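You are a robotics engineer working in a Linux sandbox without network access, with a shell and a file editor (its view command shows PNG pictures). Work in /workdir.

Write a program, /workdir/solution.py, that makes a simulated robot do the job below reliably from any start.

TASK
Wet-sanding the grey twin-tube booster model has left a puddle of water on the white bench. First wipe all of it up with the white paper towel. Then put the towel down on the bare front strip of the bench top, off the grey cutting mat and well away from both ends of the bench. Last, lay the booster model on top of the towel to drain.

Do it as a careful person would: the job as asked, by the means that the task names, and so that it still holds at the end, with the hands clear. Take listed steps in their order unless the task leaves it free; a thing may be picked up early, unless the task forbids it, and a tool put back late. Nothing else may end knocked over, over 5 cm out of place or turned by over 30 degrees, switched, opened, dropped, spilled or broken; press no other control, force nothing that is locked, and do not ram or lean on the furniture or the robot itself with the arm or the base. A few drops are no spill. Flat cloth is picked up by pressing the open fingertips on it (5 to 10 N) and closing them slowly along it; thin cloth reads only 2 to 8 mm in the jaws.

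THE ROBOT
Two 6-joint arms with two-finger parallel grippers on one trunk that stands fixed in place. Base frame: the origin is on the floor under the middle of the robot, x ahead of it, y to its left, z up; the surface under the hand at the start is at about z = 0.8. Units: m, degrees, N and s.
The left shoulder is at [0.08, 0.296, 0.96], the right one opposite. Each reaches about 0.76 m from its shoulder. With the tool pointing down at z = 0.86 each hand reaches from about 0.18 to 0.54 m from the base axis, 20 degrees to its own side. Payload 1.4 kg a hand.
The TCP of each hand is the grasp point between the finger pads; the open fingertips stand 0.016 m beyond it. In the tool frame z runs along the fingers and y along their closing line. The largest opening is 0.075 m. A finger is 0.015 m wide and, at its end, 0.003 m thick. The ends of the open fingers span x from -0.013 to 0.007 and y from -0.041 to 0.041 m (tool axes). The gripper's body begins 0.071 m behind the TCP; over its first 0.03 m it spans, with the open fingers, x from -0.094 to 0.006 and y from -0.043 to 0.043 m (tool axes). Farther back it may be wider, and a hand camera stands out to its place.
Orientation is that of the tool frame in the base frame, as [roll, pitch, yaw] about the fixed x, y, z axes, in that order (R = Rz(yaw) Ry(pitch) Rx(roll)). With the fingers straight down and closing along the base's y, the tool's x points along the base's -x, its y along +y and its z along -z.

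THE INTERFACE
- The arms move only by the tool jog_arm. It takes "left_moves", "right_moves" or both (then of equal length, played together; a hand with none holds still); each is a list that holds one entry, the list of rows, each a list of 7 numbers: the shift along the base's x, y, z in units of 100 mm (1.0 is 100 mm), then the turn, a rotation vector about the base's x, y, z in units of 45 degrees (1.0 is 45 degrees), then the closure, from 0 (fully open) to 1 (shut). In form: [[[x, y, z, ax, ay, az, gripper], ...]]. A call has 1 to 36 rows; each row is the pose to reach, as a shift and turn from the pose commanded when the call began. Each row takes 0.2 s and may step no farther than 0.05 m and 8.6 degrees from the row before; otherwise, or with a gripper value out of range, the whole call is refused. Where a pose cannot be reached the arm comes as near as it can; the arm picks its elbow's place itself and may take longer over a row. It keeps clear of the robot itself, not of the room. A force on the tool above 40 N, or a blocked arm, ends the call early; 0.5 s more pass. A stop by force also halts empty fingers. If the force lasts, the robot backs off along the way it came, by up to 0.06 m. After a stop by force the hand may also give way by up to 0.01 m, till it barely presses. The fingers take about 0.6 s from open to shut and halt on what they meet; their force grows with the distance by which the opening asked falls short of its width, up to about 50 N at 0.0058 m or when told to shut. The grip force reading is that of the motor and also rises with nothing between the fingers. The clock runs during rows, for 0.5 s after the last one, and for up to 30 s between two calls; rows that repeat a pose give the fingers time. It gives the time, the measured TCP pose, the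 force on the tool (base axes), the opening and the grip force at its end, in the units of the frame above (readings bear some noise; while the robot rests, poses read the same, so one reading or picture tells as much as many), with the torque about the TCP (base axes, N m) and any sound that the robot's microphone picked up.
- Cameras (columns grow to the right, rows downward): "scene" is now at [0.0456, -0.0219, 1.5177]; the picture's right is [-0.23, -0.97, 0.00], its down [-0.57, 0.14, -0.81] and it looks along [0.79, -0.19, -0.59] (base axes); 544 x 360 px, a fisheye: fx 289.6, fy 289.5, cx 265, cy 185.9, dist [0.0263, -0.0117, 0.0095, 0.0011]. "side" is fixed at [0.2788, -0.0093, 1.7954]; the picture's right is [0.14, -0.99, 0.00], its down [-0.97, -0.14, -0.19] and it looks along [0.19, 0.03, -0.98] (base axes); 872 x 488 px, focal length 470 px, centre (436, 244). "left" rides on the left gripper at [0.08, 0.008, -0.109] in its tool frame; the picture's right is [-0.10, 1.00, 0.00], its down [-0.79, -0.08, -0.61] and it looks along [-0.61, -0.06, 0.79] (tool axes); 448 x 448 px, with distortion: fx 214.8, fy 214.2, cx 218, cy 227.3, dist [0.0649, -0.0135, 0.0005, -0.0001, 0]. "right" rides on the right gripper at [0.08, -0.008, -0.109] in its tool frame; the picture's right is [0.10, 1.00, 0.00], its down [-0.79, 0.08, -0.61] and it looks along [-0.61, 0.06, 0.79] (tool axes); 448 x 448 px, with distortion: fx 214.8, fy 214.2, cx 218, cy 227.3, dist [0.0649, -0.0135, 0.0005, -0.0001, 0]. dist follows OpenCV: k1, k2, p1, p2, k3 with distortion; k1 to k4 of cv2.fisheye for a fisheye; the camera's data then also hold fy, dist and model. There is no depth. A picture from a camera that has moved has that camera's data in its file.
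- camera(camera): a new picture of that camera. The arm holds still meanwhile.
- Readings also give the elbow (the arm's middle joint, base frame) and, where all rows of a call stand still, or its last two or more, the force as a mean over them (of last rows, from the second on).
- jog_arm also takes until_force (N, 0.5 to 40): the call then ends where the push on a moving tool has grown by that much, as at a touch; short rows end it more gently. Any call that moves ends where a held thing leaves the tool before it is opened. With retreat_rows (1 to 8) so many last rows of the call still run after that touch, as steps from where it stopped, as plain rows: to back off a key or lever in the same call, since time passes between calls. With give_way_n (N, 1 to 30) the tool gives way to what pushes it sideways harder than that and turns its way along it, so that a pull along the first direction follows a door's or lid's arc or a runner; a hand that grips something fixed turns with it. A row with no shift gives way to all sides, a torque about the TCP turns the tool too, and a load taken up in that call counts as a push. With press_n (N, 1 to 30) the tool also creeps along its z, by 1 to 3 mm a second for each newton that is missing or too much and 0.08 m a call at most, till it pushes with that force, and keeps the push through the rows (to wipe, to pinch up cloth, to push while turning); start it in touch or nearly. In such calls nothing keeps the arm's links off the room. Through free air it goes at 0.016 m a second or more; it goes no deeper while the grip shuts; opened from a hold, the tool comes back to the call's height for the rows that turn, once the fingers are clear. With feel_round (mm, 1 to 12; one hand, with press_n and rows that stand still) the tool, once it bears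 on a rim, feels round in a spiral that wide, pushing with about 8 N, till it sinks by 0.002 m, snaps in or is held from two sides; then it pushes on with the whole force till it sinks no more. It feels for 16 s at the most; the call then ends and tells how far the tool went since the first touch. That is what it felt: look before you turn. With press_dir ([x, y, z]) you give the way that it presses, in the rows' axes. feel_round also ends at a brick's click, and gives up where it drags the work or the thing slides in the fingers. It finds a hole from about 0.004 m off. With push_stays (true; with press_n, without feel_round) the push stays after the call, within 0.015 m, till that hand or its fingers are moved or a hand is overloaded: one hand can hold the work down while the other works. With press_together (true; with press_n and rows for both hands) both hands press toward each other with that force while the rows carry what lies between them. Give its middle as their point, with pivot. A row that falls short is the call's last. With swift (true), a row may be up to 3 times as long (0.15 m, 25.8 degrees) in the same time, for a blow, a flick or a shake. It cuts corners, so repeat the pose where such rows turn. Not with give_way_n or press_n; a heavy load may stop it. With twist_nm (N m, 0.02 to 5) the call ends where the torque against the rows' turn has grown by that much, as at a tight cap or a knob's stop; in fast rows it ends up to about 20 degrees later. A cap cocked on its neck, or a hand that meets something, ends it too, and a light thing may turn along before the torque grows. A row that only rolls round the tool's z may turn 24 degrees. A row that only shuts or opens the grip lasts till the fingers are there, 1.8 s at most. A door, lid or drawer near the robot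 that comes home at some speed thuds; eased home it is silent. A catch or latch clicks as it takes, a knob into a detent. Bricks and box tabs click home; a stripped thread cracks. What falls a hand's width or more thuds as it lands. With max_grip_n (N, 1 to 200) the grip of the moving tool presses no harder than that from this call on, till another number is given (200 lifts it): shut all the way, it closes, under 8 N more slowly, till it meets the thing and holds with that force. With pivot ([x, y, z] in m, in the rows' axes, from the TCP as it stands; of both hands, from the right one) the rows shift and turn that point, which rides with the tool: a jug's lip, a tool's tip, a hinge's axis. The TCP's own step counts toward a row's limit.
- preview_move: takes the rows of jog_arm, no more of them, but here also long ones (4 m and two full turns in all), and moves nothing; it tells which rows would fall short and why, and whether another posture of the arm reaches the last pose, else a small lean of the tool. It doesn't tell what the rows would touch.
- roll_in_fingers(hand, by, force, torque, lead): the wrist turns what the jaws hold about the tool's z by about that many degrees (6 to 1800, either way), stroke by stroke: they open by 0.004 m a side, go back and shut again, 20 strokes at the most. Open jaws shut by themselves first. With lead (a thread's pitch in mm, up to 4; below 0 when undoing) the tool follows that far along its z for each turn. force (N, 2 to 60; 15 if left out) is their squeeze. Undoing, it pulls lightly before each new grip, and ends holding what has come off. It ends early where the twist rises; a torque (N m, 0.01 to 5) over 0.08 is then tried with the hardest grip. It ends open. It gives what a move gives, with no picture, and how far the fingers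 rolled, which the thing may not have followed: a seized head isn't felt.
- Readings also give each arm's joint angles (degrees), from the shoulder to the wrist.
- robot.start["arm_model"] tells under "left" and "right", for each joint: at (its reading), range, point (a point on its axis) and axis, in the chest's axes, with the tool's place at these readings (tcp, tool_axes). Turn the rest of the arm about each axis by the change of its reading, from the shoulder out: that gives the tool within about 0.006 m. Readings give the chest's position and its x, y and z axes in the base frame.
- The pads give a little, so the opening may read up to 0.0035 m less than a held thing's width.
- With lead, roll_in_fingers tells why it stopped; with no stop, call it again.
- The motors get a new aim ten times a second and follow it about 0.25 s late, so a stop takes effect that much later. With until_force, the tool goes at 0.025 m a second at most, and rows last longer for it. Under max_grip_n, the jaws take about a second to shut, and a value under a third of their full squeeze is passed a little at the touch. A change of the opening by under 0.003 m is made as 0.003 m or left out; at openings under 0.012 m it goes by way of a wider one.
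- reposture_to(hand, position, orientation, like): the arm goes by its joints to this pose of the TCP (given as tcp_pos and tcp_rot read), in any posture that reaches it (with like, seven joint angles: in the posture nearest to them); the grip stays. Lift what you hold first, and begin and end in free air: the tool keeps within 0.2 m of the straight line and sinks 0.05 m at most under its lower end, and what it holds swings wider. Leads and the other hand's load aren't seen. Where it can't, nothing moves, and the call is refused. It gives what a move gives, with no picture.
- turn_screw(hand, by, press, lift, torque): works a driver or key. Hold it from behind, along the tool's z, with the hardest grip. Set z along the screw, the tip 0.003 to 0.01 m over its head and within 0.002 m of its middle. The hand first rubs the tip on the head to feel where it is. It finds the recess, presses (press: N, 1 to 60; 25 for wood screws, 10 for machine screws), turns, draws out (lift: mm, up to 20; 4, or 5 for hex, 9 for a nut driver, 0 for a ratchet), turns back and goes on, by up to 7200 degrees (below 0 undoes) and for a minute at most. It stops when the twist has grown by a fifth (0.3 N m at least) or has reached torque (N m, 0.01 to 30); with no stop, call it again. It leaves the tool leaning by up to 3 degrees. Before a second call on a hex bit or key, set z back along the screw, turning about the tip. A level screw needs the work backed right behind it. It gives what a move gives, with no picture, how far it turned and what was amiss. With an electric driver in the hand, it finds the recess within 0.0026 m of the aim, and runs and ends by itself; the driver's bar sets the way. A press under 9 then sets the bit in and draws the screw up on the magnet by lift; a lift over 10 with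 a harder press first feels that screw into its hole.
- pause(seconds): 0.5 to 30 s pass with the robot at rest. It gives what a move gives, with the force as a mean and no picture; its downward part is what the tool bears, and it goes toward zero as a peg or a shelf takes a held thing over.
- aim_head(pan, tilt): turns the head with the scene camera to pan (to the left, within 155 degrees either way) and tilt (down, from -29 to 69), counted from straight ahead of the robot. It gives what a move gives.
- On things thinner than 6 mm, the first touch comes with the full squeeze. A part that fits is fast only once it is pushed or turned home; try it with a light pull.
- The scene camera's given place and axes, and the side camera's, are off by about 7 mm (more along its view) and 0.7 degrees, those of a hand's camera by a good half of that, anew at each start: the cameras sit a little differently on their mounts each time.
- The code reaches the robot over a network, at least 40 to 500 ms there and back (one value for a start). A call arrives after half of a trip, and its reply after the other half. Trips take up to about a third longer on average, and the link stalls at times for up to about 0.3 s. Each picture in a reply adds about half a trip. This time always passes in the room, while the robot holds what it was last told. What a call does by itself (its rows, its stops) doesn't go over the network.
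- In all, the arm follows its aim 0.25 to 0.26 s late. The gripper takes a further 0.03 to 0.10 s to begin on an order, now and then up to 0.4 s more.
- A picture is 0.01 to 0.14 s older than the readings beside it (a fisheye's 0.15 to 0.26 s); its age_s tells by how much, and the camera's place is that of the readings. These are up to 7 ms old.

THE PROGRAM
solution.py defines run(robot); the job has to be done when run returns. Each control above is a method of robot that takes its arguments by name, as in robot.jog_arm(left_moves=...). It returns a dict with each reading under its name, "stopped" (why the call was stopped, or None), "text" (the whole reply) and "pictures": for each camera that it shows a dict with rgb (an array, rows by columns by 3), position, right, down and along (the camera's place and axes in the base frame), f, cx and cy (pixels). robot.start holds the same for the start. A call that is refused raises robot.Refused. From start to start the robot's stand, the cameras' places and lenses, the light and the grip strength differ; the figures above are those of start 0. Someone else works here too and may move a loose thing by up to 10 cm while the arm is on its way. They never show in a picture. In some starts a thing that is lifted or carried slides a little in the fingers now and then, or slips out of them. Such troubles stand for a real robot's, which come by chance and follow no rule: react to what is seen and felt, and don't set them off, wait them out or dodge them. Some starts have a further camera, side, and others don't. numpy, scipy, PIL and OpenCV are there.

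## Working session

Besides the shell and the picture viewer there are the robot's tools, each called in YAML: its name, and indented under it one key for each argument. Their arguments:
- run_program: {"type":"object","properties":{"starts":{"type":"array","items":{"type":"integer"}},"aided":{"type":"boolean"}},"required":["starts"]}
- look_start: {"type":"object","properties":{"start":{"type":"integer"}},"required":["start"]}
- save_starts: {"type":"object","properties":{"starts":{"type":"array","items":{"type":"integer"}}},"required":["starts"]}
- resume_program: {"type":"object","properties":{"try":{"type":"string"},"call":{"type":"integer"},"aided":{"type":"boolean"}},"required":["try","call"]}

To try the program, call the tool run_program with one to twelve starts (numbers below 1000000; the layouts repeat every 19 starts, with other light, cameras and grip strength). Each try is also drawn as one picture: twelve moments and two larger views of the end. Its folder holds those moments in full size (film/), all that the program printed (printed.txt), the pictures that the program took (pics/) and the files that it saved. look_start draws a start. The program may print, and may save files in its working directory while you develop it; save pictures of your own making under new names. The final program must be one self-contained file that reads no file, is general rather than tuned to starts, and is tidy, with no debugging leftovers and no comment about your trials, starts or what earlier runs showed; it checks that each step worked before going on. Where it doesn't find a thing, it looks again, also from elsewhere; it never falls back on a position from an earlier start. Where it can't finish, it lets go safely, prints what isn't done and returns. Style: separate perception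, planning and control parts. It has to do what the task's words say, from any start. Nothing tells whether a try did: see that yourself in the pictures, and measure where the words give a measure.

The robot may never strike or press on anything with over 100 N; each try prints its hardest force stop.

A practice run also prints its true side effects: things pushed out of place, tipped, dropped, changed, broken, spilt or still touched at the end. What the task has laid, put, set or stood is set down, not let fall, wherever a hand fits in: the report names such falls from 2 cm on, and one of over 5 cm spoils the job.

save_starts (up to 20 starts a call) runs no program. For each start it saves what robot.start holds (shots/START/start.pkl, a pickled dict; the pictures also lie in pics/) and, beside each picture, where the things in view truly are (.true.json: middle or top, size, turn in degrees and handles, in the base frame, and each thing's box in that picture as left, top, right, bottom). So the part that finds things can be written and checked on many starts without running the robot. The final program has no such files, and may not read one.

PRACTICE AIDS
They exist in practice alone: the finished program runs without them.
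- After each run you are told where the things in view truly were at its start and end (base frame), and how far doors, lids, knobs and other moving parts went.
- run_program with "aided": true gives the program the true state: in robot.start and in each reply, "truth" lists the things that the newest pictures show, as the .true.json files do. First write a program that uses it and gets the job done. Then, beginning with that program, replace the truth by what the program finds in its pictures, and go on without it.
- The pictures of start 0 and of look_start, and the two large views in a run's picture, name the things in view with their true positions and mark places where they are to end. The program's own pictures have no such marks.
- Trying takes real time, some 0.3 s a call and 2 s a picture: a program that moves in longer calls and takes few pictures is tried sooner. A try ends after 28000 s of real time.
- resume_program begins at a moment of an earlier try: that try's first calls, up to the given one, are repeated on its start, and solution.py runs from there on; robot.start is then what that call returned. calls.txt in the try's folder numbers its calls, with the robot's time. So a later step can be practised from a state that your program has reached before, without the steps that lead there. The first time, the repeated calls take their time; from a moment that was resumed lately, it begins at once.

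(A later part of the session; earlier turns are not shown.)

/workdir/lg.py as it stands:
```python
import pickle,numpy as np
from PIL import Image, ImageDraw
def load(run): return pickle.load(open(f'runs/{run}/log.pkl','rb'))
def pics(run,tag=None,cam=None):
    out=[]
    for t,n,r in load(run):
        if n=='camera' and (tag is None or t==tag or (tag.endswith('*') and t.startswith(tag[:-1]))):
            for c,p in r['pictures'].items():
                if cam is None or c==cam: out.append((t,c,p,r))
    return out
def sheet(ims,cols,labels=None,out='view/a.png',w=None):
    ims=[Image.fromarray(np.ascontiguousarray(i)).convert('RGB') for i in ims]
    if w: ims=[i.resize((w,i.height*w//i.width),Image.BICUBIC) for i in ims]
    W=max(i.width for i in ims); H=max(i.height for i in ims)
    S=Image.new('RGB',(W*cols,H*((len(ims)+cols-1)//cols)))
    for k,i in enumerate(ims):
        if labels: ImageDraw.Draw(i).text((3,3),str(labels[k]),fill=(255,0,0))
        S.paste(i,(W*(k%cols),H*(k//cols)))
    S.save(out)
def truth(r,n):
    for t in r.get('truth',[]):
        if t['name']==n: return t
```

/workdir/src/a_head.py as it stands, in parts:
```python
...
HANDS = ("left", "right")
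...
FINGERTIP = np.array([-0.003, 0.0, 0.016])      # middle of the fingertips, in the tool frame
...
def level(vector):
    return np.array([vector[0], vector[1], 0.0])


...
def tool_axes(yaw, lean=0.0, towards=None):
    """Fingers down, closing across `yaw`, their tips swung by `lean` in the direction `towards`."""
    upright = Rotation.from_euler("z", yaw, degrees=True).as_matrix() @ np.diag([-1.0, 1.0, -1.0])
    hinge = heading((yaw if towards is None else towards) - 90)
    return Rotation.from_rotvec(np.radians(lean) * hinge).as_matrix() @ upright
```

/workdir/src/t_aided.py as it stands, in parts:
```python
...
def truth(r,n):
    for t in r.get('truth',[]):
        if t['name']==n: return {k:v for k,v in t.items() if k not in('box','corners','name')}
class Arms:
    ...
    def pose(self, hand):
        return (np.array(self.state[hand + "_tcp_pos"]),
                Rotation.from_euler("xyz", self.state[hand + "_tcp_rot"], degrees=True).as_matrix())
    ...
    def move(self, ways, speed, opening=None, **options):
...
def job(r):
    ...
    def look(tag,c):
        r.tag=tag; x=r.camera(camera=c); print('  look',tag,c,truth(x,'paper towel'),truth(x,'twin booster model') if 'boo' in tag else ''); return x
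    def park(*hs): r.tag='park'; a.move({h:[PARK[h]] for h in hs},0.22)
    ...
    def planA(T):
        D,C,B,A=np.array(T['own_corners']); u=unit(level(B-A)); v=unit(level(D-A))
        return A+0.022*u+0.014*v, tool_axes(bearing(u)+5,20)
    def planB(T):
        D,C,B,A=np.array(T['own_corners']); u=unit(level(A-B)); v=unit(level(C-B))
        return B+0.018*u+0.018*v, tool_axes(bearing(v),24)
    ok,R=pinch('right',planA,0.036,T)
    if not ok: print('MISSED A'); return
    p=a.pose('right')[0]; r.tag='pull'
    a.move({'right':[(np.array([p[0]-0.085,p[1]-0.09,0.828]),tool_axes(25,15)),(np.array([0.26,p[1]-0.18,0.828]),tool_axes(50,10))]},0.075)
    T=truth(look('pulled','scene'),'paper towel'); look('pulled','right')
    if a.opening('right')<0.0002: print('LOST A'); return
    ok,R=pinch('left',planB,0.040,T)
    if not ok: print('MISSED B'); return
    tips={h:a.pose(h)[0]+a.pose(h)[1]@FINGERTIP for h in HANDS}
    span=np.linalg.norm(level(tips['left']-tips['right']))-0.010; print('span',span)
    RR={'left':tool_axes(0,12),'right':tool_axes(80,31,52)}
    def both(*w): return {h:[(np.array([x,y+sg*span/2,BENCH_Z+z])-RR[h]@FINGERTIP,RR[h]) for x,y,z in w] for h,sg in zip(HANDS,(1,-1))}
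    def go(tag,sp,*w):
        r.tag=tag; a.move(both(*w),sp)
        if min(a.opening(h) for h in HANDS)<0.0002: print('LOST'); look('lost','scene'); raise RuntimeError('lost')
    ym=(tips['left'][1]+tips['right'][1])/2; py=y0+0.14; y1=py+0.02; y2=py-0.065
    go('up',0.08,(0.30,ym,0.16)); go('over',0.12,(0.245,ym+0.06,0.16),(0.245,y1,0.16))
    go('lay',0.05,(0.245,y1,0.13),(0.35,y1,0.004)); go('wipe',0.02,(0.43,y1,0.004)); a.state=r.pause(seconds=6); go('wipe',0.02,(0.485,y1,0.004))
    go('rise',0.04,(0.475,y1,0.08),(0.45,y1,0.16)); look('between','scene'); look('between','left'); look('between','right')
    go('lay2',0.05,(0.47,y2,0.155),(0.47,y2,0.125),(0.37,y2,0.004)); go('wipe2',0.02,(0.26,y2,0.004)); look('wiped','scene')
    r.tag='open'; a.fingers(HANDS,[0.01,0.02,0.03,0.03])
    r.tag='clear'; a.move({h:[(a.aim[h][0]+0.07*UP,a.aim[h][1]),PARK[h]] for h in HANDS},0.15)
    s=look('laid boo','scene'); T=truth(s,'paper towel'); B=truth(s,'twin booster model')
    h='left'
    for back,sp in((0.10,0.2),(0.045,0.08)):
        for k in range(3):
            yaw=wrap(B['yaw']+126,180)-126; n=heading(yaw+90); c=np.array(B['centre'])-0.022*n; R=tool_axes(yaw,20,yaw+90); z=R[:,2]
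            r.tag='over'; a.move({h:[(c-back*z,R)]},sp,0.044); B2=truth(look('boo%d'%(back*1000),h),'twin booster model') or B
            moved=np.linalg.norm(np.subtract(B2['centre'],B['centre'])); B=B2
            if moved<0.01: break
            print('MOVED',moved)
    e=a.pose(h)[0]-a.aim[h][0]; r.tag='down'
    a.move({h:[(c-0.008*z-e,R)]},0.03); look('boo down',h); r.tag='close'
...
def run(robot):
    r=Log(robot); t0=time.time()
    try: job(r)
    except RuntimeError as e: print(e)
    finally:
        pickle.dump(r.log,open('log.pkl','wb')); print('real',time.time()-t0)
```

View /workdir/view/a.png

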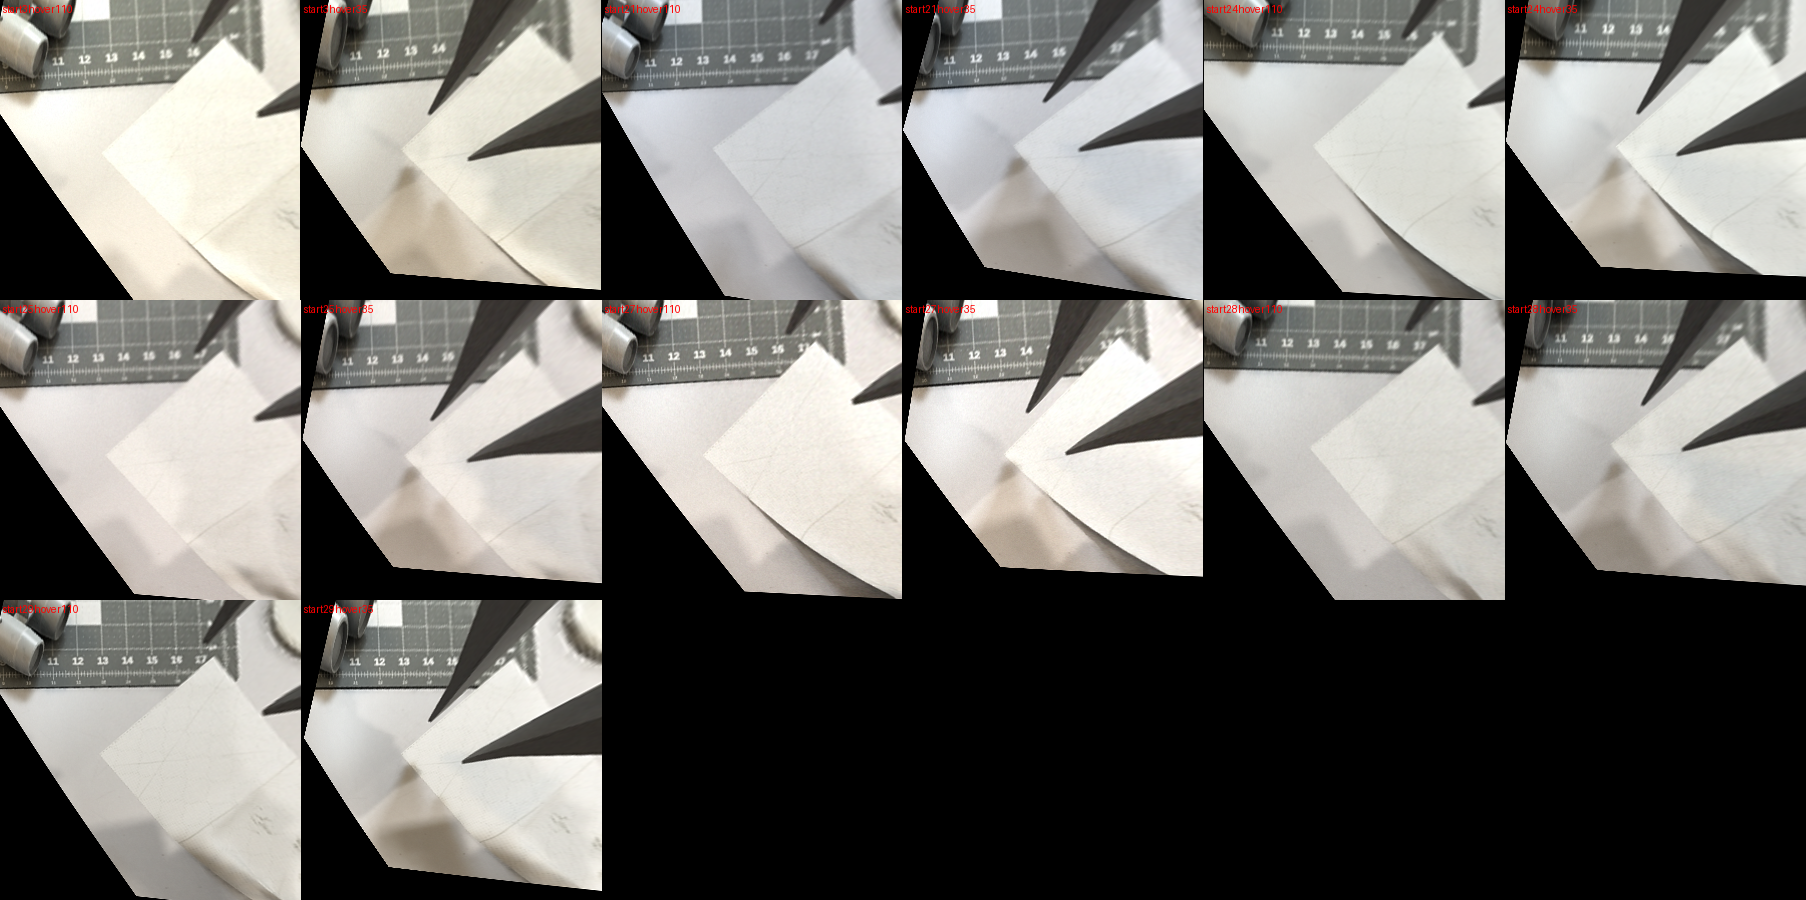

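```bash
cd /workdir && python - <<'E'
s=open('src/t_aided.py').read()
s=s.replace("A+0.022*u+0.014*v","A+0.020*u+0.028*v").replace("B+0.018*u+0.018*v","B+0.028*u+0.020*v").replace("planB,0.040","planB,0.036")
s=s.replace("span=np.linalg.norm(level(tips['left']-tips['right']))-0.010; print('span',span)","want=np.linalg.norm(level(tips['left']-tips['right']))-0.002; span=want-0.004; print('span',want)\n    def now(): return np.linalg.norm(level(np.subtract(*[a.pose(h)[0]+a.pose(h)[1]@FINGERTIP for h in HANDS])))")
s=s.replace("        r.tag=tag; a.move(both(*w),sp)\n","        nonlocal span\n        r.tag=tag; a.move(both(*w),sp); e=want-now(); print('   SPAN',tag,'cmd',round(span-want,4),'meas',round(-e,4)); span=min(span+0.7*e,want+0.02)\n")
s=s.replace("go('lay2',0.05,(0.47,y2,0.155),(0.47,y2,0.125),(0.37,y2,0.004)); go('wipe2',0.02,(0.26,y2,0.004));","go('lay2',0.05,(0.47,y2,0.155)); go('lay2',0.05,(0.47,y2,0.125),(0.37,y2,0.004)); go('wipe2',0.02,(0.32,y2,0.004)); go('wipe2',0.02,(0.26,y2,0.004));")
s=s.replace("    h='left'\n","    h='left'; r.tag='inspect'; a.move({h:[(np.array([0.27,T['centre'][1],0.95]),tool_axes(-90,20,0))]},0.2); look('inspect',h)\n")
s=s.replace("""        x=r""","""        x=r""")
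s=s.replace("print('  look',tag,c,truth(x,'paper towel'),truth(x,'twin booster model') if 'boo' in tag else '')","print('  look',tag,c,truth(x,'paper towel') if c=='scene' else '',truth(x,'twin booster model') if 'boo' in tag else '')")
s=s.replace("print('real',time.time()-t0)","print(' '*1900,'real',time.time()-t0)")
open('src/t_aided.py','w').write(s)
E
cat src/a_head.py src/t_aided.py > solution.py; python -c "import solution"
```

```text
(no output)
```

run_program:
  starts: [30,31,32,33]
  aided: true

```text
start 30: the program ran to its end; ended at 33 s after 24 calls; force stops 0; side effects: paper towel is still touched; paper towel was laid on the spill, not wiped over it; picture: runs/015_start30/film.png
truly, at the start (base frame, m): paper towel middle [0.61, -0.11, 0.802], its own corners [[0.475, -0.196, 0.803], [0.754, -0.179, 0.803], [0.745, -0.024, 0.802], [0.466, -0.041, 0.803]], 100% lying open; bench front top [0.345, 0.0, 0.8], turned -90.0 degrees; twin booster model middle [0.603, 0.096, 0.818], turned -126.0 degrees; display base middle [0.58, -0.275, 0.81], turned -90.0 degrees; curled sandpaper middle [0.66, 0.073, 0.804], its own corners [[0.66, 0.102, 0.802], [0.634, 0.062, 0.802], [0.661, 0.044, 0.802], [0.687, 0.085, 0.802]], 100% lying open; wide brush middle [0.593, -0.367, 0.804], turned 1.0 degrees; unpainted model wing middle [0.55, 0.425, 0.802], turned -95.0 degrees; cutting mat middle [0.672, 0.051, 0.801], turned -90.0 degrees; black clamp handle middle [0.625, 0.355, 0.807], turned to -0.0 degrees (shut 0.0, open 40.0); round brush middle [0.601, -0.394, 0.804], turned 4.0 degrees; spring clamp middle [0.637, 0.367, 0.807], turned -52.0 degrees
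truly, at the end (base frame, m): paper towel middle [0.374, -0.205, 0.804], its own corners [[0.305, -0.345, 0.804], [0.528, -0.177, 0.807], [0.429, -0.075, 0.805], [0.245, -0.251, 0.816]], 93% lying open; bench front top [0.345, 0.0, 0.8], turned -90.0 degrees; twin booster model middle [0.603, 0.096, 0.818], turned -126.0 degrees; display base middle [0.58, -0.275, 0.81], turned -90.0 degrees; cutting mat middle [0.672, 0.051, 0.801], turned -90.0 degrees; curled sandpaper middle [0.66, 0.073, 0.804], its own corners [[0.66, 0.102, 0.802], [0.634, 0.062, 0.802], [0.661, 0.044, 0.802], [0.687, 0.085, 0.802]], 100% lying open; wide brush middle [0.593, -0.367, 0.804], turned 1.0 degrees; round brush middle [0.601, -0.394, 0.804], turned 4.0 degrees; water cup middle [0.767, 0.04, 0.821], turned -90.0 degrees; fine brush middle [0.61, -0.427, 0.804], turned 7.0 degrees
truly, parts that move: black clamp handle turns from 0 (shut) to 40 (open) degrees: -0 at the start, -0 to -0 on the way, -0 at the end; vice jaw slides from 0 (shut) to 80 (open) mm: 0 at the start, 0 to 0 on the way, 0 at the end; vice screw bar turns from 0 (shut) to 200 (open) degrees: 0 at the start, 0 to 0 on the way, 0 at the end; booth fan switch turns from -13 (shut) to 13 (open) degrees: -13 at the start, -13 to -13 on the way, -13 at the end
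 [0.444, -0.064, 0.8], [0.246, -0.25, 0.818]], 'lies_open': 0.96} 
  look pulled right  
hover l t 23.7 p [0.4269, -0.0876, 0.9142] F [-10.4, 11.5, -2.7] op 0.0359 0.1  
  look hover110 left  
hover l t 25.5 p [0.428, -0.0894, 0.8432] F [0.1, -0.7, 2.2] op 0.0359 0.1  
  look hover35 left  
press l t 28.2 p [0.4307, -0.0926, 0.819] F [1.5, -0.8, 3.1] op 0.0359 0.1  
  look pressed left  
close l t 31.9 p [0.4375, -0.1001, 0.8179] F [-0.5, -0.2, 6.9] op 0.0 39.5  
  look pinched left  
lift l t 33.4 p [0.4231, -0.0846, 0.8245] F [-0.1, -0.5, -3.6] op 0.0 39.1  
MISSED B
                                                                                                                                                                                                                                                                                                                                                                                                                                                                                                                                                                                                                                                                                                                                                                                                                                                                                                                                                                                                                                                                                                                                                                                                                                                                                                                                                                                                                                                                                                                                                                                                                                                                                                                                                                                                                                                                                                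                                                                             real 88.14204835891724

start 31: the program ran to its end; ended at 39 s after 24 calls; force stops 0; side effects: paper towel is still touched; paper towel was laid on the spill, not wiped over it; picture: runs/015_start31/film.png
truly, at the start (base frame, m): paper towel middle [0.61, -0.06, 0.802], its own corners [[0.475, -0.146, 0.803], [0.754, -0.129, 0.803], [0.745, 0.026, 0.802], [0.466, 0.009, 0.803]], 100% lying open; bench front top [0.345, 0.05, 0.8], turned -90.0 degrees; twin booster model middle [0.603, 0.146, 0.818], turned -126.0 degrees; display base middle [0.58, -0.225, 0.81], turned -90.0 degrees; curled sandpaper middle [0.66, 0.123, 0.804], its own corners [[0.66, 0.152, 0.802], [0.634, 0.112, 0.802], [0.661, 0.094, 0.802], [0.687, 0.135, 0.802]], 100% lying open; cutting mat middle [0.672, 0.101, 0.801], turned -90.0 degrees
truly, at the end (base frame, m): paper towel middle [0.377, -0.162, 0.804], its own corners [[0.305, -0.302, 0.804], [0.533, -0.141, 0.804], [0.441, -0.017, 0.805], [0.244, -0.2, 0.811]], 93% lying open; bench front top [0.345, 0.05, 0.8], turned -90.0 degrees; twin booster model middle [0.603, 0.146, 0.818], turned -126.0 degrees; display base middle [0.58, -0.225, 0.81], turned -90.0 degrees; cutting mat middle [0.672, 0.101, 0.801], turned -90.0 degrees; curled sandpaper middle [0.66, 0.123, 0.804], its own corners [[0.66, 0.152, 0.802], [0.634, 0.112, 0.802], [0.661, 0.094, 0.802], [0.687, 0.135, 0.802]], 100% lying open; wide brush middle [0.593, -0.317, 0.804], turned 1.0 degrees; round brush middle [0.601, -0.344, 0.804], turned 4.0 degrees; fine brush middle [0.61, -0.377, 0.804], turned 7.0 degrees; water cup middle [0.767, 0.09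, 0.821], turned -90.0 degrees; booth fan switch middle [0.604, -0.436, 0.831], turned to -13.0 degrees (shut -13.0, open 13.0); booth light switch middle [0.604, -0.464, 0.831], turned to -13.0 degrees (shut -13.0, open 13.0)
truly, parts that move: vice jaw slides from 0 (shut) to 80 (open) mm: 0 at the start, 0 to 0 on the way, 0 at the end; vice screw bar turns from 0 (shut) to 200 (open) degrees: 0 at the start, 0 to 0 on the way, 0 at the end; booth fan switch turns from -13 (shut) to 13 (open) degrees: -13 at the start, -13 to -13 on the way, -13 at the end; booth light switch turns from -13 (shut) to 13 (open) degrees: -13 at the start, -13 to -13 on the way, -13 at the end; black clamp handle turns from 0 (shut) to 40 (open) degrees: -0 at the start, -0 to -0 on the way, -0 at the end
03], [0.442, -0.021, 0.8], [0.244, -0.2, 0.811]], 'lies_open': 0.95} 
  look pulled right  
hover l t 28.7 p [0.4251, -0.0441, 0.9128] F [-7.7, 8.2, -2.3] op 0.0361 0.0  
  look hover110 left  
hover l t 31.1 p [0.425, -0.0468, 0.8418] F [3.5, -2.9, 2.8] op 0.0361 0.0  
  look hover35 left  
press l t 34.4 p [0.4263, -0.0484, 0.8126] F [-0.1, 0.4, 1.2] op 0.0361 0.2  
  look pressed left  
close l t 36.9 p [0.4281, -0.0502, 0.8102] F [0.8, -0.2, 2.6] op 0.0 39.1  
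  look pinched left  
lift l t 39.1 p [0.4229, -0.0454, 0.8394] F [1.7, -0.7, -2.8] op 0.0 39.1  
MISSED B
                                                                                                                                                                                                                                                                                                                                                                                                                                                                                                                                                                                                                                                                                                                                                                                                                                                                                                                                                                                                                                                                                                                                                                                                                                                                                                                                                                                                                                                                                                                                                                                                                                                                                                                                                                                                                                                                                                                                                                             real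 98.25248456001282

start 32: the program ran to its end; ended at 112 s after 64 calls; force stops 0; side effects: none; picture: runs/015_start32/film.png
truly, at the start (base frame, m): paper towel middle [0.61, -0.16, 0.802], its own corners [[0.475, -0.246, 0.803], [0.754, -0.229, 0.803], [0.745, -0.074, 0.802], [0.466, -0.091, 0.803]], 100% lying open; bench front top [0.345, -0.05, 0.8], turned -90.0 degrees; twin booster model middle [0.603, 0.046, 0.818], turned -126.0 degrees; display base middle [0.58, -0.325, 0.81], turned -90.0 degrees; unpainted model wing middle [0.55, 0.375, 0.802], turned -95.0 degrees; black clamp handle middle [0.625, 0.305, 0.807], turned to -0.0 degrees (shut 0.0, open 40.0); curled sandpaper middle [0.66, 0.023, 0.804], its own corners [[0.66, 0.052, 0.802], [0.634, 0.012, 0.802], [0.661, -0.006, 0.802], [0.687, 0.035, 0.802]], 100% lying open; spring clamp middle [0.637, 0.317, 0.807], turned -52.0 degrees; flat sandpaper middle [0.656, 0.301, 0.8], its own corners [[0.629, 0.316, 0.8], [0.651, 0.271, 0.8], [0.682, 0.286, 0.8], [0.66, 0.331, 0.8]], 100% lying open; cutting mat middle [0.672, 0.001, 0.801], turned -90.0 degrees; stirring stick middle [0.515, 0.47, 0.801], turned -87.0 degrees
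truly, at the end (base frame, m): paper towel middle [0.303, 0.027, 0.801], its own corners [[0.342, -0.115, 0.8], [0.362, 0.155, 0.801], [0.253, 0.145, 0.811], [0.251, -0.082, 0.8]], 62% lying open; bench front top [0.345, -0.05, 0.8], turned -90.0 degrees; twin booster model middle [0.3, 0.026, 0.817], turned -91.0 degrees; stirring stick middle [0.515, 0.47, 0.801], turned -87.0 degrees; unpainted model wing middle [0.55, 0.375, 0.802], turned -95.0 degrees; paint shaker plug middle [0.35, 0.803, 0.88], turned 0.0 degrees; paint shaker cord middle [0.466, 0.704, 0.807]; coarse sanding stick middle [0.575, 0.52, 0.804], turned -93.0 degrees; booth fan switch middle [0.604, -0.536, 0.831], turned to -13.0 degrees (shut -13.0, open 13.0); wide brush middle [0.593, -0.417, 0.804], turned 1.0 degrees; round brush middle [0.601, -0.444, 0.804], turned 4.0 degrees; display base middle [0.58, -0.325, 0.81], turned -90.0 degrees; fine brush middle [0.61, -0.477, 0.804], turned 7.0 degrees; shaker switch middle [0.598, 0.566, 0.832], turned to -13.0 degrees (shut -13.0, open 13.0); booth light switch middle [0.604, -0.564, 0.831], turned to -13.0 degrees (shut -13.0, open 13.0); vice screw bar middle [0.195, -0.84, 0.846], turned to 0.0 degrees (shut 0.0, open 200.0)
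truly, parts that move: black clamp handle turns from 0 (shut) to 40 (open) degrees: -0 at the start, -0 to -0 on the way, -0 at the end; shaker switch turns from -13 (shut) to 13 (open) degrees: -13 at the start, -13 to -13 on the way, -13 at the end; booth fan switch turns from -13 (shut) to 13 (open) degrees: -13 at the start, -13 to -13 on the way, -13 at the end; booth light switch turns from -13 (shut) to 13 (open) degrees: -13 at the start, -13 to -13 on the way, -13 at the end; vice jaw slides from 0 (shut) to 80 (open) mm: 0 at the start, 0 to 0 on the way, 0 at the end; vice screw bar turns from 0 (shut) to 200 (open) degrees: 0 at the start, 0 to 0 on the way, 0 at the end
, 0.8716] F [0.5, 2.1, -1.8] op 0.0418 0.0  
  look boo left left  {'centre': [0.3, 0.026, 0.817], 'size': [0.222, 0.075, 0.033], 'yaw': -91.0, 'tilt': 0, 'foot_top_z': [0.8, 0.833]}
park l t 111.9 p [0.2465, 0.4504, 1.0069] F [-4.3, -3.4, -2.9] op 0.0418 0.2  
  look end boo scene {'centre': [0.303, 0.027, 0.801], 'top_z': 0.814, 'own_corners': [[0.342, -0.115, 0.8], [0.362, 0.155, 0.801], [0.253, 0.145, 0.811], [0.251, -0.082, 0.8]], 'lies_open': 0.62} {'centre': [0.3, 0.026, 0.817], 'size': [0.222, 0.075, 0.033], 'yaw': -91.0, 'tilt': 0, 'foot_top_z': [0.8, 0.833]}
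                                                                                                                                                                                                                                                                                                                                                                                                                                                                                                                                                                                                                                                                                                                                                                                                                                                                                                                                                                                                                                                                                                                                                                                                                                                                                                                                                                                                                                                                                                                                                                                                                                                                                                                                                                                                                                                                                                                                                                             real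 337.95713686943054

start 33: the program ran to its end; ended at 36 s after 24 calls; force stops 0; side effects: paper towel is still touched; paper towel was laid on the spill, not wiped over it; picture: runs/015_start33/film.png
truly, at the start (base frame, m): paper towel middle [0.61, -0.11, 0.802], its own corners [[0.475, -0.196, 0.803], [0.754, -0.179, 0.803], [0.745, -0.024, 0.802], [0.466, -0.041, 0.803]], 100% lying open; bench front top [0.345, 0.0, 0.8], turned -90.0 degrees; twin booster model middle [0.603, 0.097, 0.818], turned -126.0 degrees; unpainted model wing middle [0.55, 0.425, 0.802], turned -95.0 degrees; curled sandpaper middle [0.66, 0.073, 0.804], its own corners [[0.66, 0.102, 0.802], [0.634, 0.062, 0.802], [0.661, 0.045, 0.802], [0.687, 0.085, 0.802]], 100% lying open; display base middle [0.58, -0.275, 0.81], turned -90.0 degrees; black clamp handle middle [0.625, 0.355, 0.807], turned to -0.0 degrees (shut 0.0, open 40.0); cutting mat middle [0.672, 0.051, 0.801], turned -90.0 degrees; spring clamp middle [0.637, 0.367, 0.807], turned -52.0 degrees
truly, at the end (base frame, m): paper towel middle [0.381, -0.202, 0.804], its own corners [[0.318, -0.346, 0.804], [0.533, -0.169, 0.811], [0.425, -0.074, 0.801], [0.251, -0.249, 0.802]], 88% lying open; bench front top [0.345, 0.0, 0.8], turned -90.0 degrees; twin booster model middle [0.603, 0.097, 0.818], turned -126.0 degrees; display base middle [0.58, -0.275, 0.81], turned -90.0 degrees; cutting mat middle [0.672, 0.051, 0.801], turned -90.0 degrees; curled sandpaper middle [0.66, 0.073, 0.804], its own corners [[0.66, 0.102, 0.802], [0.634, 0.062, 0.802], [0.661, 0.045, 0.802], [0.687, 0.085, 0.802]], 100% lying open; wide brush middle [0.593, -0.366, 0.804], turned 1.0 degrees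; water cup middle [0.767, 0.04, 0.821], turned -90.0 degrees; round brush middle [0.601, -0.394, 0.804], turned 4.0 degrees; fine brush middle [0.61, -0.427, 0.804], turned 7.0 degrees; booth fan switch middle [0.604, -0.486, 0.831], turned to -13.0 degrees (shut -13.0, open 13.0); booth light switch middle [0.604, -0.514, 0.831], turned to -13.0 degrees (shut -13.0, open 13.0)
truly, parts that move: black clamp handle turns from 0 (shut) to 40 (open) degrees: -0 at the start, -0 to -0 on the way, -0 at the end; vice jaw slides from 0 (shut) to 80 (open) mm: 0 at the start, 0 to 0 on the way, 0 at the end; vice screw bar turns from 0 (shut) to 200 (open) degrees: 0 at the start, 0 to 0 on the way, 0 at the end; booth fan switch turns from -13 (shut) to 13 (open) degrees: -13 at the start, -13 to -13 on the way, -13 at the end; booth light switch turns from -13 (shut) to 13 (open) degrees: -13 at the start, -13 to -13 on the way, -13 at the end; shaker switch turns from -13 (shut) to 13 (open) degrees: -13 at the start, -13 to -13 on the way, -13 at the end
.803], [0.442, -0.057, 0.8], [0.244, -0.248, 0.813]], 'lies_open': 0.97} 
  look pulled right  
hover l t 23.2 p [0.4268, -0.0807, 0.9157] F [-5.1, 5.4, -1.2] op 0.036 0.0  
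  look hover110 left  
hover l t 24.8 p [0.4256, -0.0824, 0.843] F [0.1, 0.4, 1.6] op 0.036 0.0  
  look hover35 left  
press l t 27.5 p [0.4287, -0.0866, 0.8195] F [0.5, -0.6, 3.5] op 0.036 0.1  
  look pressed left  
close l t 34.7 p [0.4397, -0.0984, 0.8182] F [-0.4, 0.0, 8.6] op 0.0 42.1  
  look pinched left  
lift l t 36.2 p [0.4228, -0.0799, 0.8216] F [1.5, -1.1, -2.3] op 0.0 42.1  
MISSED B
                                                                                                                                                                                                                                                                                                                                                                                                                                                                                                                                                                                                                                                                                                                                                                                                                                                                                                                                                                                                                                                                                                                                                                                                                                                                                                                                                                                                                                                                                                                                                                                                                                                                                                                                                                                                                                                                                                                                                                             real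 93.64998960494995
```

```bash
cd /workdir && cat > t.py <<'E'
from lg import *
ims=[];lab=[]
for run in ['015_start30','015_start31','015_start33','015_start32','014_start24','014_start25']:
    for tag in('hover35','pressed','pinched'):
        for t,c,p,r in pics(run,tag,'left'):
            ims.append(p['rgb'][60:300,100:360]); lab.append(run[4:]+t)
sheet(ims,6,lab,w=310)
E
python t.py; for s in 30 31 32 33; do grep -E "^(hover|press|close|lift) " runs/015_start$s/printed.txt | head -10; echo; done; grep SPAN runs/015_start32/printed.txt
```

```text
hover r t 6.5 p [0.4757, -0.0718, 0.9136] F [-8.2, -5.5, -1.9] op 0.0359 0.1  
hover r t 8.2 p [0.4772, -0.0704, 0.8417] F [-0.8, -0.9, 2.1] op 0.0359 0.1  
press r t 10.9 p [0.4808, -0.0686, 0.8194] F [1.9, 1.1, 5.4] op 0.0359 0.1  
close r t 13.6 p [0.4863, -0.0669, 0.8189] F [2.3, -0.1, 6.6] op 0.0016 45.4  
lift r t 15.2 p [0.4739, -0.0745, 0.8348] F [0.0, -0.5, -3.0] op 0.0016 44.9  
hover l t 23.7 p [0.4269, -0.0876, 0.9142] F [-10.4, 11.5, -2.7] op 0.0359 0.1  
hover l t 25.5 p [0.428, -0.0894, 0.8432] F [0.1, -0.7, 2.2] op 0.0359 0.1  
press l t 28.2 p [0.4307, -0.0926, 0.819] F [1.5, -0.8, 3.1] op 0.0359 0.1  
close l t 31.9 p [0.4375, -0.1001, 0.8179] F [-0.5, -0.2, 6.9] op 0.0 39.5  
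lift l t 33.4 p [0.4231, -0.0846, 0.8245] F [-0.1, -0.5, -3.6] op 0.0 39.1  

hover r t 8.1 p [0.4767, -0.0193, 0.9122] F [-9.5, -7.2, -3.0] op 0.0361 0.1  
hover r t 10.4 p [0.4763, -0.0191, 0.8418] F [1.9, 0.6, 1.5] op 0.0361 0.2  
press r t 13.8 p [0.4797, -0.0169, 0.8228] F [1.7, 1.3, 5.5] op 0.0357 0.0  
close r t 17.1 p [0.4858, -0.0138, 0.8227] F [4.6, 3.0, 8.3] op 0.0015 50.9  
lift r t 19.3 p [0.4727, -0.0221, 0.8384] F [-4.8, -3.0, -2.4] op 0.0015 51.4  
hover l t 28.7 p [0.4251, -0.0441, 0.9128] F [-7.7, 8.2, -2.3] op 0.0361 0.0  
hover l t 31.1 p [0.425, -0.0468, 0.8418] F [3.5, -2.9, 2.8] op 0.0361 0.0  
press l t 34.4 p [0.4263, -0.0484, 0.8126] F [-0.1, 0.4, 1.2] op 0.0361 0.2  
close l t 36.9 p [0.4281, -0.0502, 0.8102] F [0.8, -0.2, 2.6] op 0.0 39.1  
lift l t 39.1 p [0.4229, -0.0454, 0.8394] F [1.7, -0.7, -2.8] op 0.0 39.1  

hover r t 6.5 p [0.4723, -0.1227, 0.9113] F [-0.4, -1.0, -0.1] op 0.036 0.0  
hover r t 8.1 p [0.477, -0.1201, 0.8413] F [1.0, 0.0, 1.7] op 0.036 0.0  
press r t 10.8 p [0.4799, -0.1189, 0.8176] F [1.8, 0.6, 4.6] op 0.036 0.0  
close r t 13.7 p [0.4885, -0.1156, 0.817] F [-0.9, 0.1, 7.7] op 0.0017 35.4  
lift r t 15.2 p [0.4726, -0.1233, 0.8333] F [0.1, -0.4, -3.1] op 0.0017 35.8  
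hover l t 23.8 p [0.4202, -0.1278, 0.9127] F [-2.0, 3.6, 0.2] op 0.036 0.0  
hover l t 25.5 p [0.4191, -0.1278, 0.829] F [9.7, -9.2, -0.2] op 0.036 0.0  
press l t 28.2 p [0.4241, -0.1341, 0.8231] F [-1.6, 2.0, 4.8] op 0.036 0.0  
close l t 30.9 p [0.4286, -0.1415, 0.8224] F [1.0, -2.2, 6.6] op 0.0017 39.8  
lift l t 32.4 p [0.4183, -0.1294, 0.8398] F [-4.6, 4.0, -1.0] op 0.0017 38.9  

hover r t 6.5 p [0.4758, -0.071, 0.9128] F [3.1, 0.5, 1.1] op 0.036 0.0  
hover r t 8.3 p [0.4775, -0.0698, 0.8425] F [3.1, 1.5, 2.3] op 0.036 0.0  
press r t 10.9 p [0.4799, -0.068, 0.8156] F [-0.5, 0.1, 4.0] op 0.036 0.0  
close r t 13.4 p [0.4866, -0.0665, 0.8144] F [-4.0, -2.1, 7.1] op 0.0014 54.8  
lift r t 14.8 p [0.472, -0.0745, 0.8303] F [1.8, 0.6, -2.1] op 0.0014 55.3  
hover l t 23.2 p [0.4268, -0.0807, 0.9157] F [-5.1, 5.4, -1.2] op 0.036 0.0  
hover l t 24.8 p [0.4256, -0.0824, 0.843] F [0.1, 0.4, 1.6] op 0.036 0.0  
press l t 27.5 p [0.4287, -0.0866, 0.8195] F [0.5, -0.6, 3.5] op 0.036 0.1  
close l t 34.7 p [0.4397, -0.0984, 0.8182] F [-0.4, 0.0, 8.6] op 0.0 42.1  
lift l t 36.2 p [0.4228, -0.0799, 0.8216] F [1.5, -1.1, -2.3] op 0.0 42.1  

   SPAN up cmd -0.004 meas -0.0086
   SPAN over cmd 0.002 meas 0.0007
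   SPAN lay cmd 0.0015 meas -0.0001
   SPAN wipe cmd 0.0016 meas -0.0022
   SPAN wipe cmd 0.0031 meas -0.0004
   SPAN rise cmd 0.0034 meas 0.0018
   SPAN lay2 cmd 0.0021 meas -0.0007
   SPAN lay2 cmd 0.0026 meas -0.0034
   SPAN wipe2 cmd 0.005 meas -0.0022
   SPAN wipe2 cmd 0.0065 meas -0.0039
```

View /workdir/view/a.png

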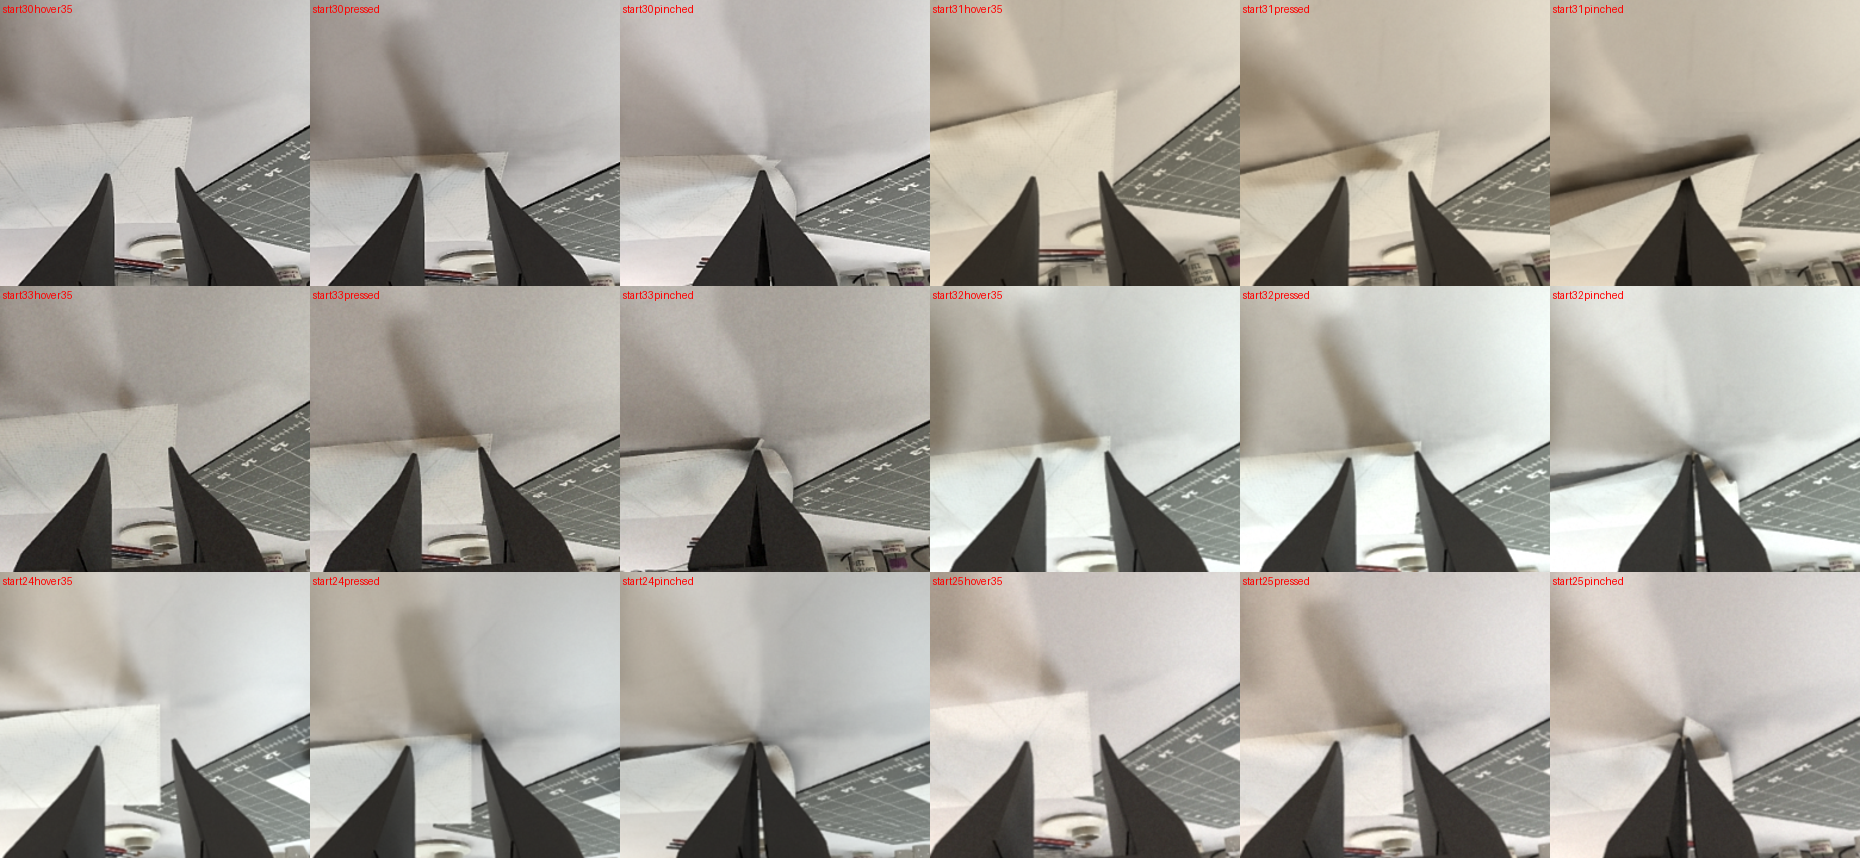

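```bash
cd /workdir && cat > t.py <<'E'
from lg import *
ims=[];lab=[]
for run in ['015_start30','015_start33','015_start31','015_start32']:
    for tag in('pressed','pinched'):
        for t,c,p,r in pics(run,tag,'left'):
            ims.append(p['rgb'][150:260,160:290]); lab.append(run[4:]+t)
            print(run,tag,truth(r,'paper towel')['own_corners'][1:3],truth(r,'paper towel')['top_z'])
    for t,n,r in load(run):
        if t in('press','close') and n=='jog_arm': print('   ',t,[x for x in r['text'].split('\n') if ':' not in x[:24]],r['left_tcp_rot'],r['left_torque'])
sheet(ims,4,lab,w=460)
E
python t.py; grep -E "^(hover|press|close|lift) l" runs/014_start2[14578]/printed.txt runs/014_start29/printed.txt runs/013_start3/printed.txt | grep -E "press|close" | cut -c6-
```

```text
015_start30 pressed [[0.534, -0.194, 0.803], [0.447, -0.067, 0.8]] 0.827
015_start30 pinched [[0.533, -0.197, 0.812], [0.442, -0.09, 0.8]] 0.827
    press ["right joints allow a turn about the tool's z of: [100.0, -140.0]"] [179.3, -0.1, -179.8] [0.05, 0.02, 0.03]
    close ["right joints allow a turn about the tool's z of: [100.0, -140.0]"] [179.3, -0.1, -179.8] [0.05, 0.01, 0.03]
    press ["left joints allow a turn about the tool's z of: [110.0, -130.0]"] [179.7, 25.7, 126.0] [0.04, 0.04, 0.0]
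    close ["left joints allow a turn about the tool's z of: [110.0, -130.0]"] [179.3, 28.4, 125.9] [0.01, 0.01, 0.0]
015_start33 pressed [[0.539, -0.183, 0.803], [0.445, -0.061, 0.8]] 0.824
015_start33 pinched [[0.541, -0.188, 0.811], [0.442, -0.087, 0.8]] 0.824
    press ["right joints allow a turn about the tool's z of: [100.0, -140.0]"] [179.2, 0.0, -179.8] [0.08, 0.01, 0.02]
    close ["right joints allow a turn about the tool's z of: [100.0, -140.0]"] [179.2, 0.0, -179.8] [0.09, 0.04, 0.05]
    press ["left joints allow a turn about the tool's z of: [110.0, -120.0]"] [-179.8, 25.8, 129.1] [0.05, 0.07, 0.02]
    close ["left joints allow a turn about the tool's z of: [110.0, -120.0]"] [179.5, 30.0, 128.6] [0.05, 0.06, -0.04]
015_start31 pressed [[0.533, -0.147, 0.802], [0.442, -0.022, 0.8]] 0.821
015_start31 pinched [[0.537, -0.151, 0.802], [0.45, -0.024, 0.81]] 0.827
    press ["right joints allow a turn about the tool's z of: [90.0, -150.0]"] [179.4, -0.1, -179.7] [0.03, 0.03, 0.01]
    close ["right joints allow a turn about the tool's z of: [90.0, -150.0]"] [179.4, -0.1, -179.7] [0.03, 0.03, 0.05]
    press ["left joints allow a turn about the tool's z of: [110.0, -130.0]"] [180.0, 25.0, 126.5] [0.03, 0.03, -0.03]
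    close ["left joints allow a turn about the tool's z of: [110.0, -130.0]"] [179.8, 25.7, 126.5] [0.02, -0.01, -0.02]
015_start32 pressed [[0.534, -0.235, 0.803], [0.442, -0.11, 0.8]] 0.826
015_start32 pinched [[0.531, -0.213, 0.803], [0.429, -0.134, 0.8]] 0.825
    press ["right joints allow a turn about the tool's z of: [100.0, -130.0]"] [179.2, 0.2, -179.9] [0.09, -0.01, 0.02]
    close ["right joints allow a turn about the tool's z of: [100.0, -130.0]"] [179.2, 0.2, -179.9] [0.12, 0.0, 0.04]
    press ["left joints allow a turn about the tool's z of: [120.0, -120.0]"] [-179.8, 25.8, 129.2] [-0.01, 0.07, 0.01]
    close ["left joints allow a turn about the tool's z of: [120.0, -120.0]"] [-179.2, 28.4, 128.9] [0.08, 0.02, 0.0]
    close ["left joints allow a turn about the tool's z of: [20.0, -50.0]"] [159.9, 0.3, 54.4] [0.01, -0.05, 0.0]
014_start21/printed.txt:press l t 30.7 p [0.4408, -0.0771, 0.8212] F [0.4, 0.5, 3.4] op 0.04 0.0  
014_start21/printed.txt:close l t 37.6 p [0.4477, -0.088, 0.819] F [-1.0, 0.2, 8.7] op 0.0 11.5  
014_start24/printed.txt:press l t 37.4 p [0.4208, -0.0572, 0.8203] F [-3.3, 3.4, 5.6] op 0.04 0.0  
014_start24/printed.txt:close l t 41.8 p [0.4279, -0.0683, 0.8203] F [-2.0, 1.0, 8.2] op 0.0015 51.0  
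014_start24/printed.txt:close l t 110.7 p [0.5858, 0.1078, 0.8268] F [-5.0, 2.9, 0.8] op 0.03 13.5  
014_start25/printed.txt:press l t 43.9 p [0.4287, -0.0263, 0.8184] F [-0.1, 0.0, 4.1] op 0.04 0.1  
014_start25/printed.txt:close l t 47.2 p [0.4318, -0.033, 0.8177] F [0.0, -0.1, 6.1] op 0.0016 51.6  
014_start25/printed.txt:close l t 118.4 p [0.5841, 0.1604, 0.8242] F [-4.8, 1.9, 0.5] op 0.03 11.9  
014_start27/printed.txt:press l t 34.9 p [0.4292, -0.0706, 0.8202] F [-3.0, 3.3, 3.3] op 0.0402 0.0  
014_start27/printed.txt:close l t 42.6 p [0.4359, -0.0825, 0.8188] F [-2.3, 1.6, 7.8] op 0.0 29.2  
014_start28/printed.txt:press l t 34.1 p [0.4252, -0.0205, 0.8187] F [0.9, -0.3, 3.7] op 0.04 0.1  
014_start28/printed.txt:close l t 37.5 p [0.429, -0.0273, 0.8175] F [-2.4, 1.0, 7.8] op 0.0014 55.8  
014_start28/printed.txt:close l t 107.2 p [0.5874, 0.1578, 0.8276] F [-5.5, 2.0, 0.1] op 0.0298 14.4  
014_start29/printed.txt:press l t 33.6 p [0.4325, -0.1147, 0.8186] F [1.2, -0.5, 3.3] op 0.04 0.0  
014_start29/printed.txt:close l t 41.5 p [0.4406, -0.1291, 0.8167] F [0.4, -0.4, 9.0] op 0.0016 25.1  
014_start29/printed.txt:close l t 110.6 p [0.5841, 0.0586, 0.8258] F [-4.6, 2.4, 0.3] op 0.0298 15.8  
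013_start3/printed.txt:press l t 30.2 p [0.4323, -0.0089, 0.8201] F [-0.7, -0.5, 3.9] op 0.04 0.0  
013_start3/printed.txt:close l t 33.2 p [0.4343, -0.0138, 0.819] F [-4.9, 3.1, 6.0] op 0.0011 46.4  
013_start3/printed.txt:close l t 99.0 p [0.5867, 0.1589, 0.8273] F [-0.3, 0.6, 0.7] op 0.03 14.9  
```

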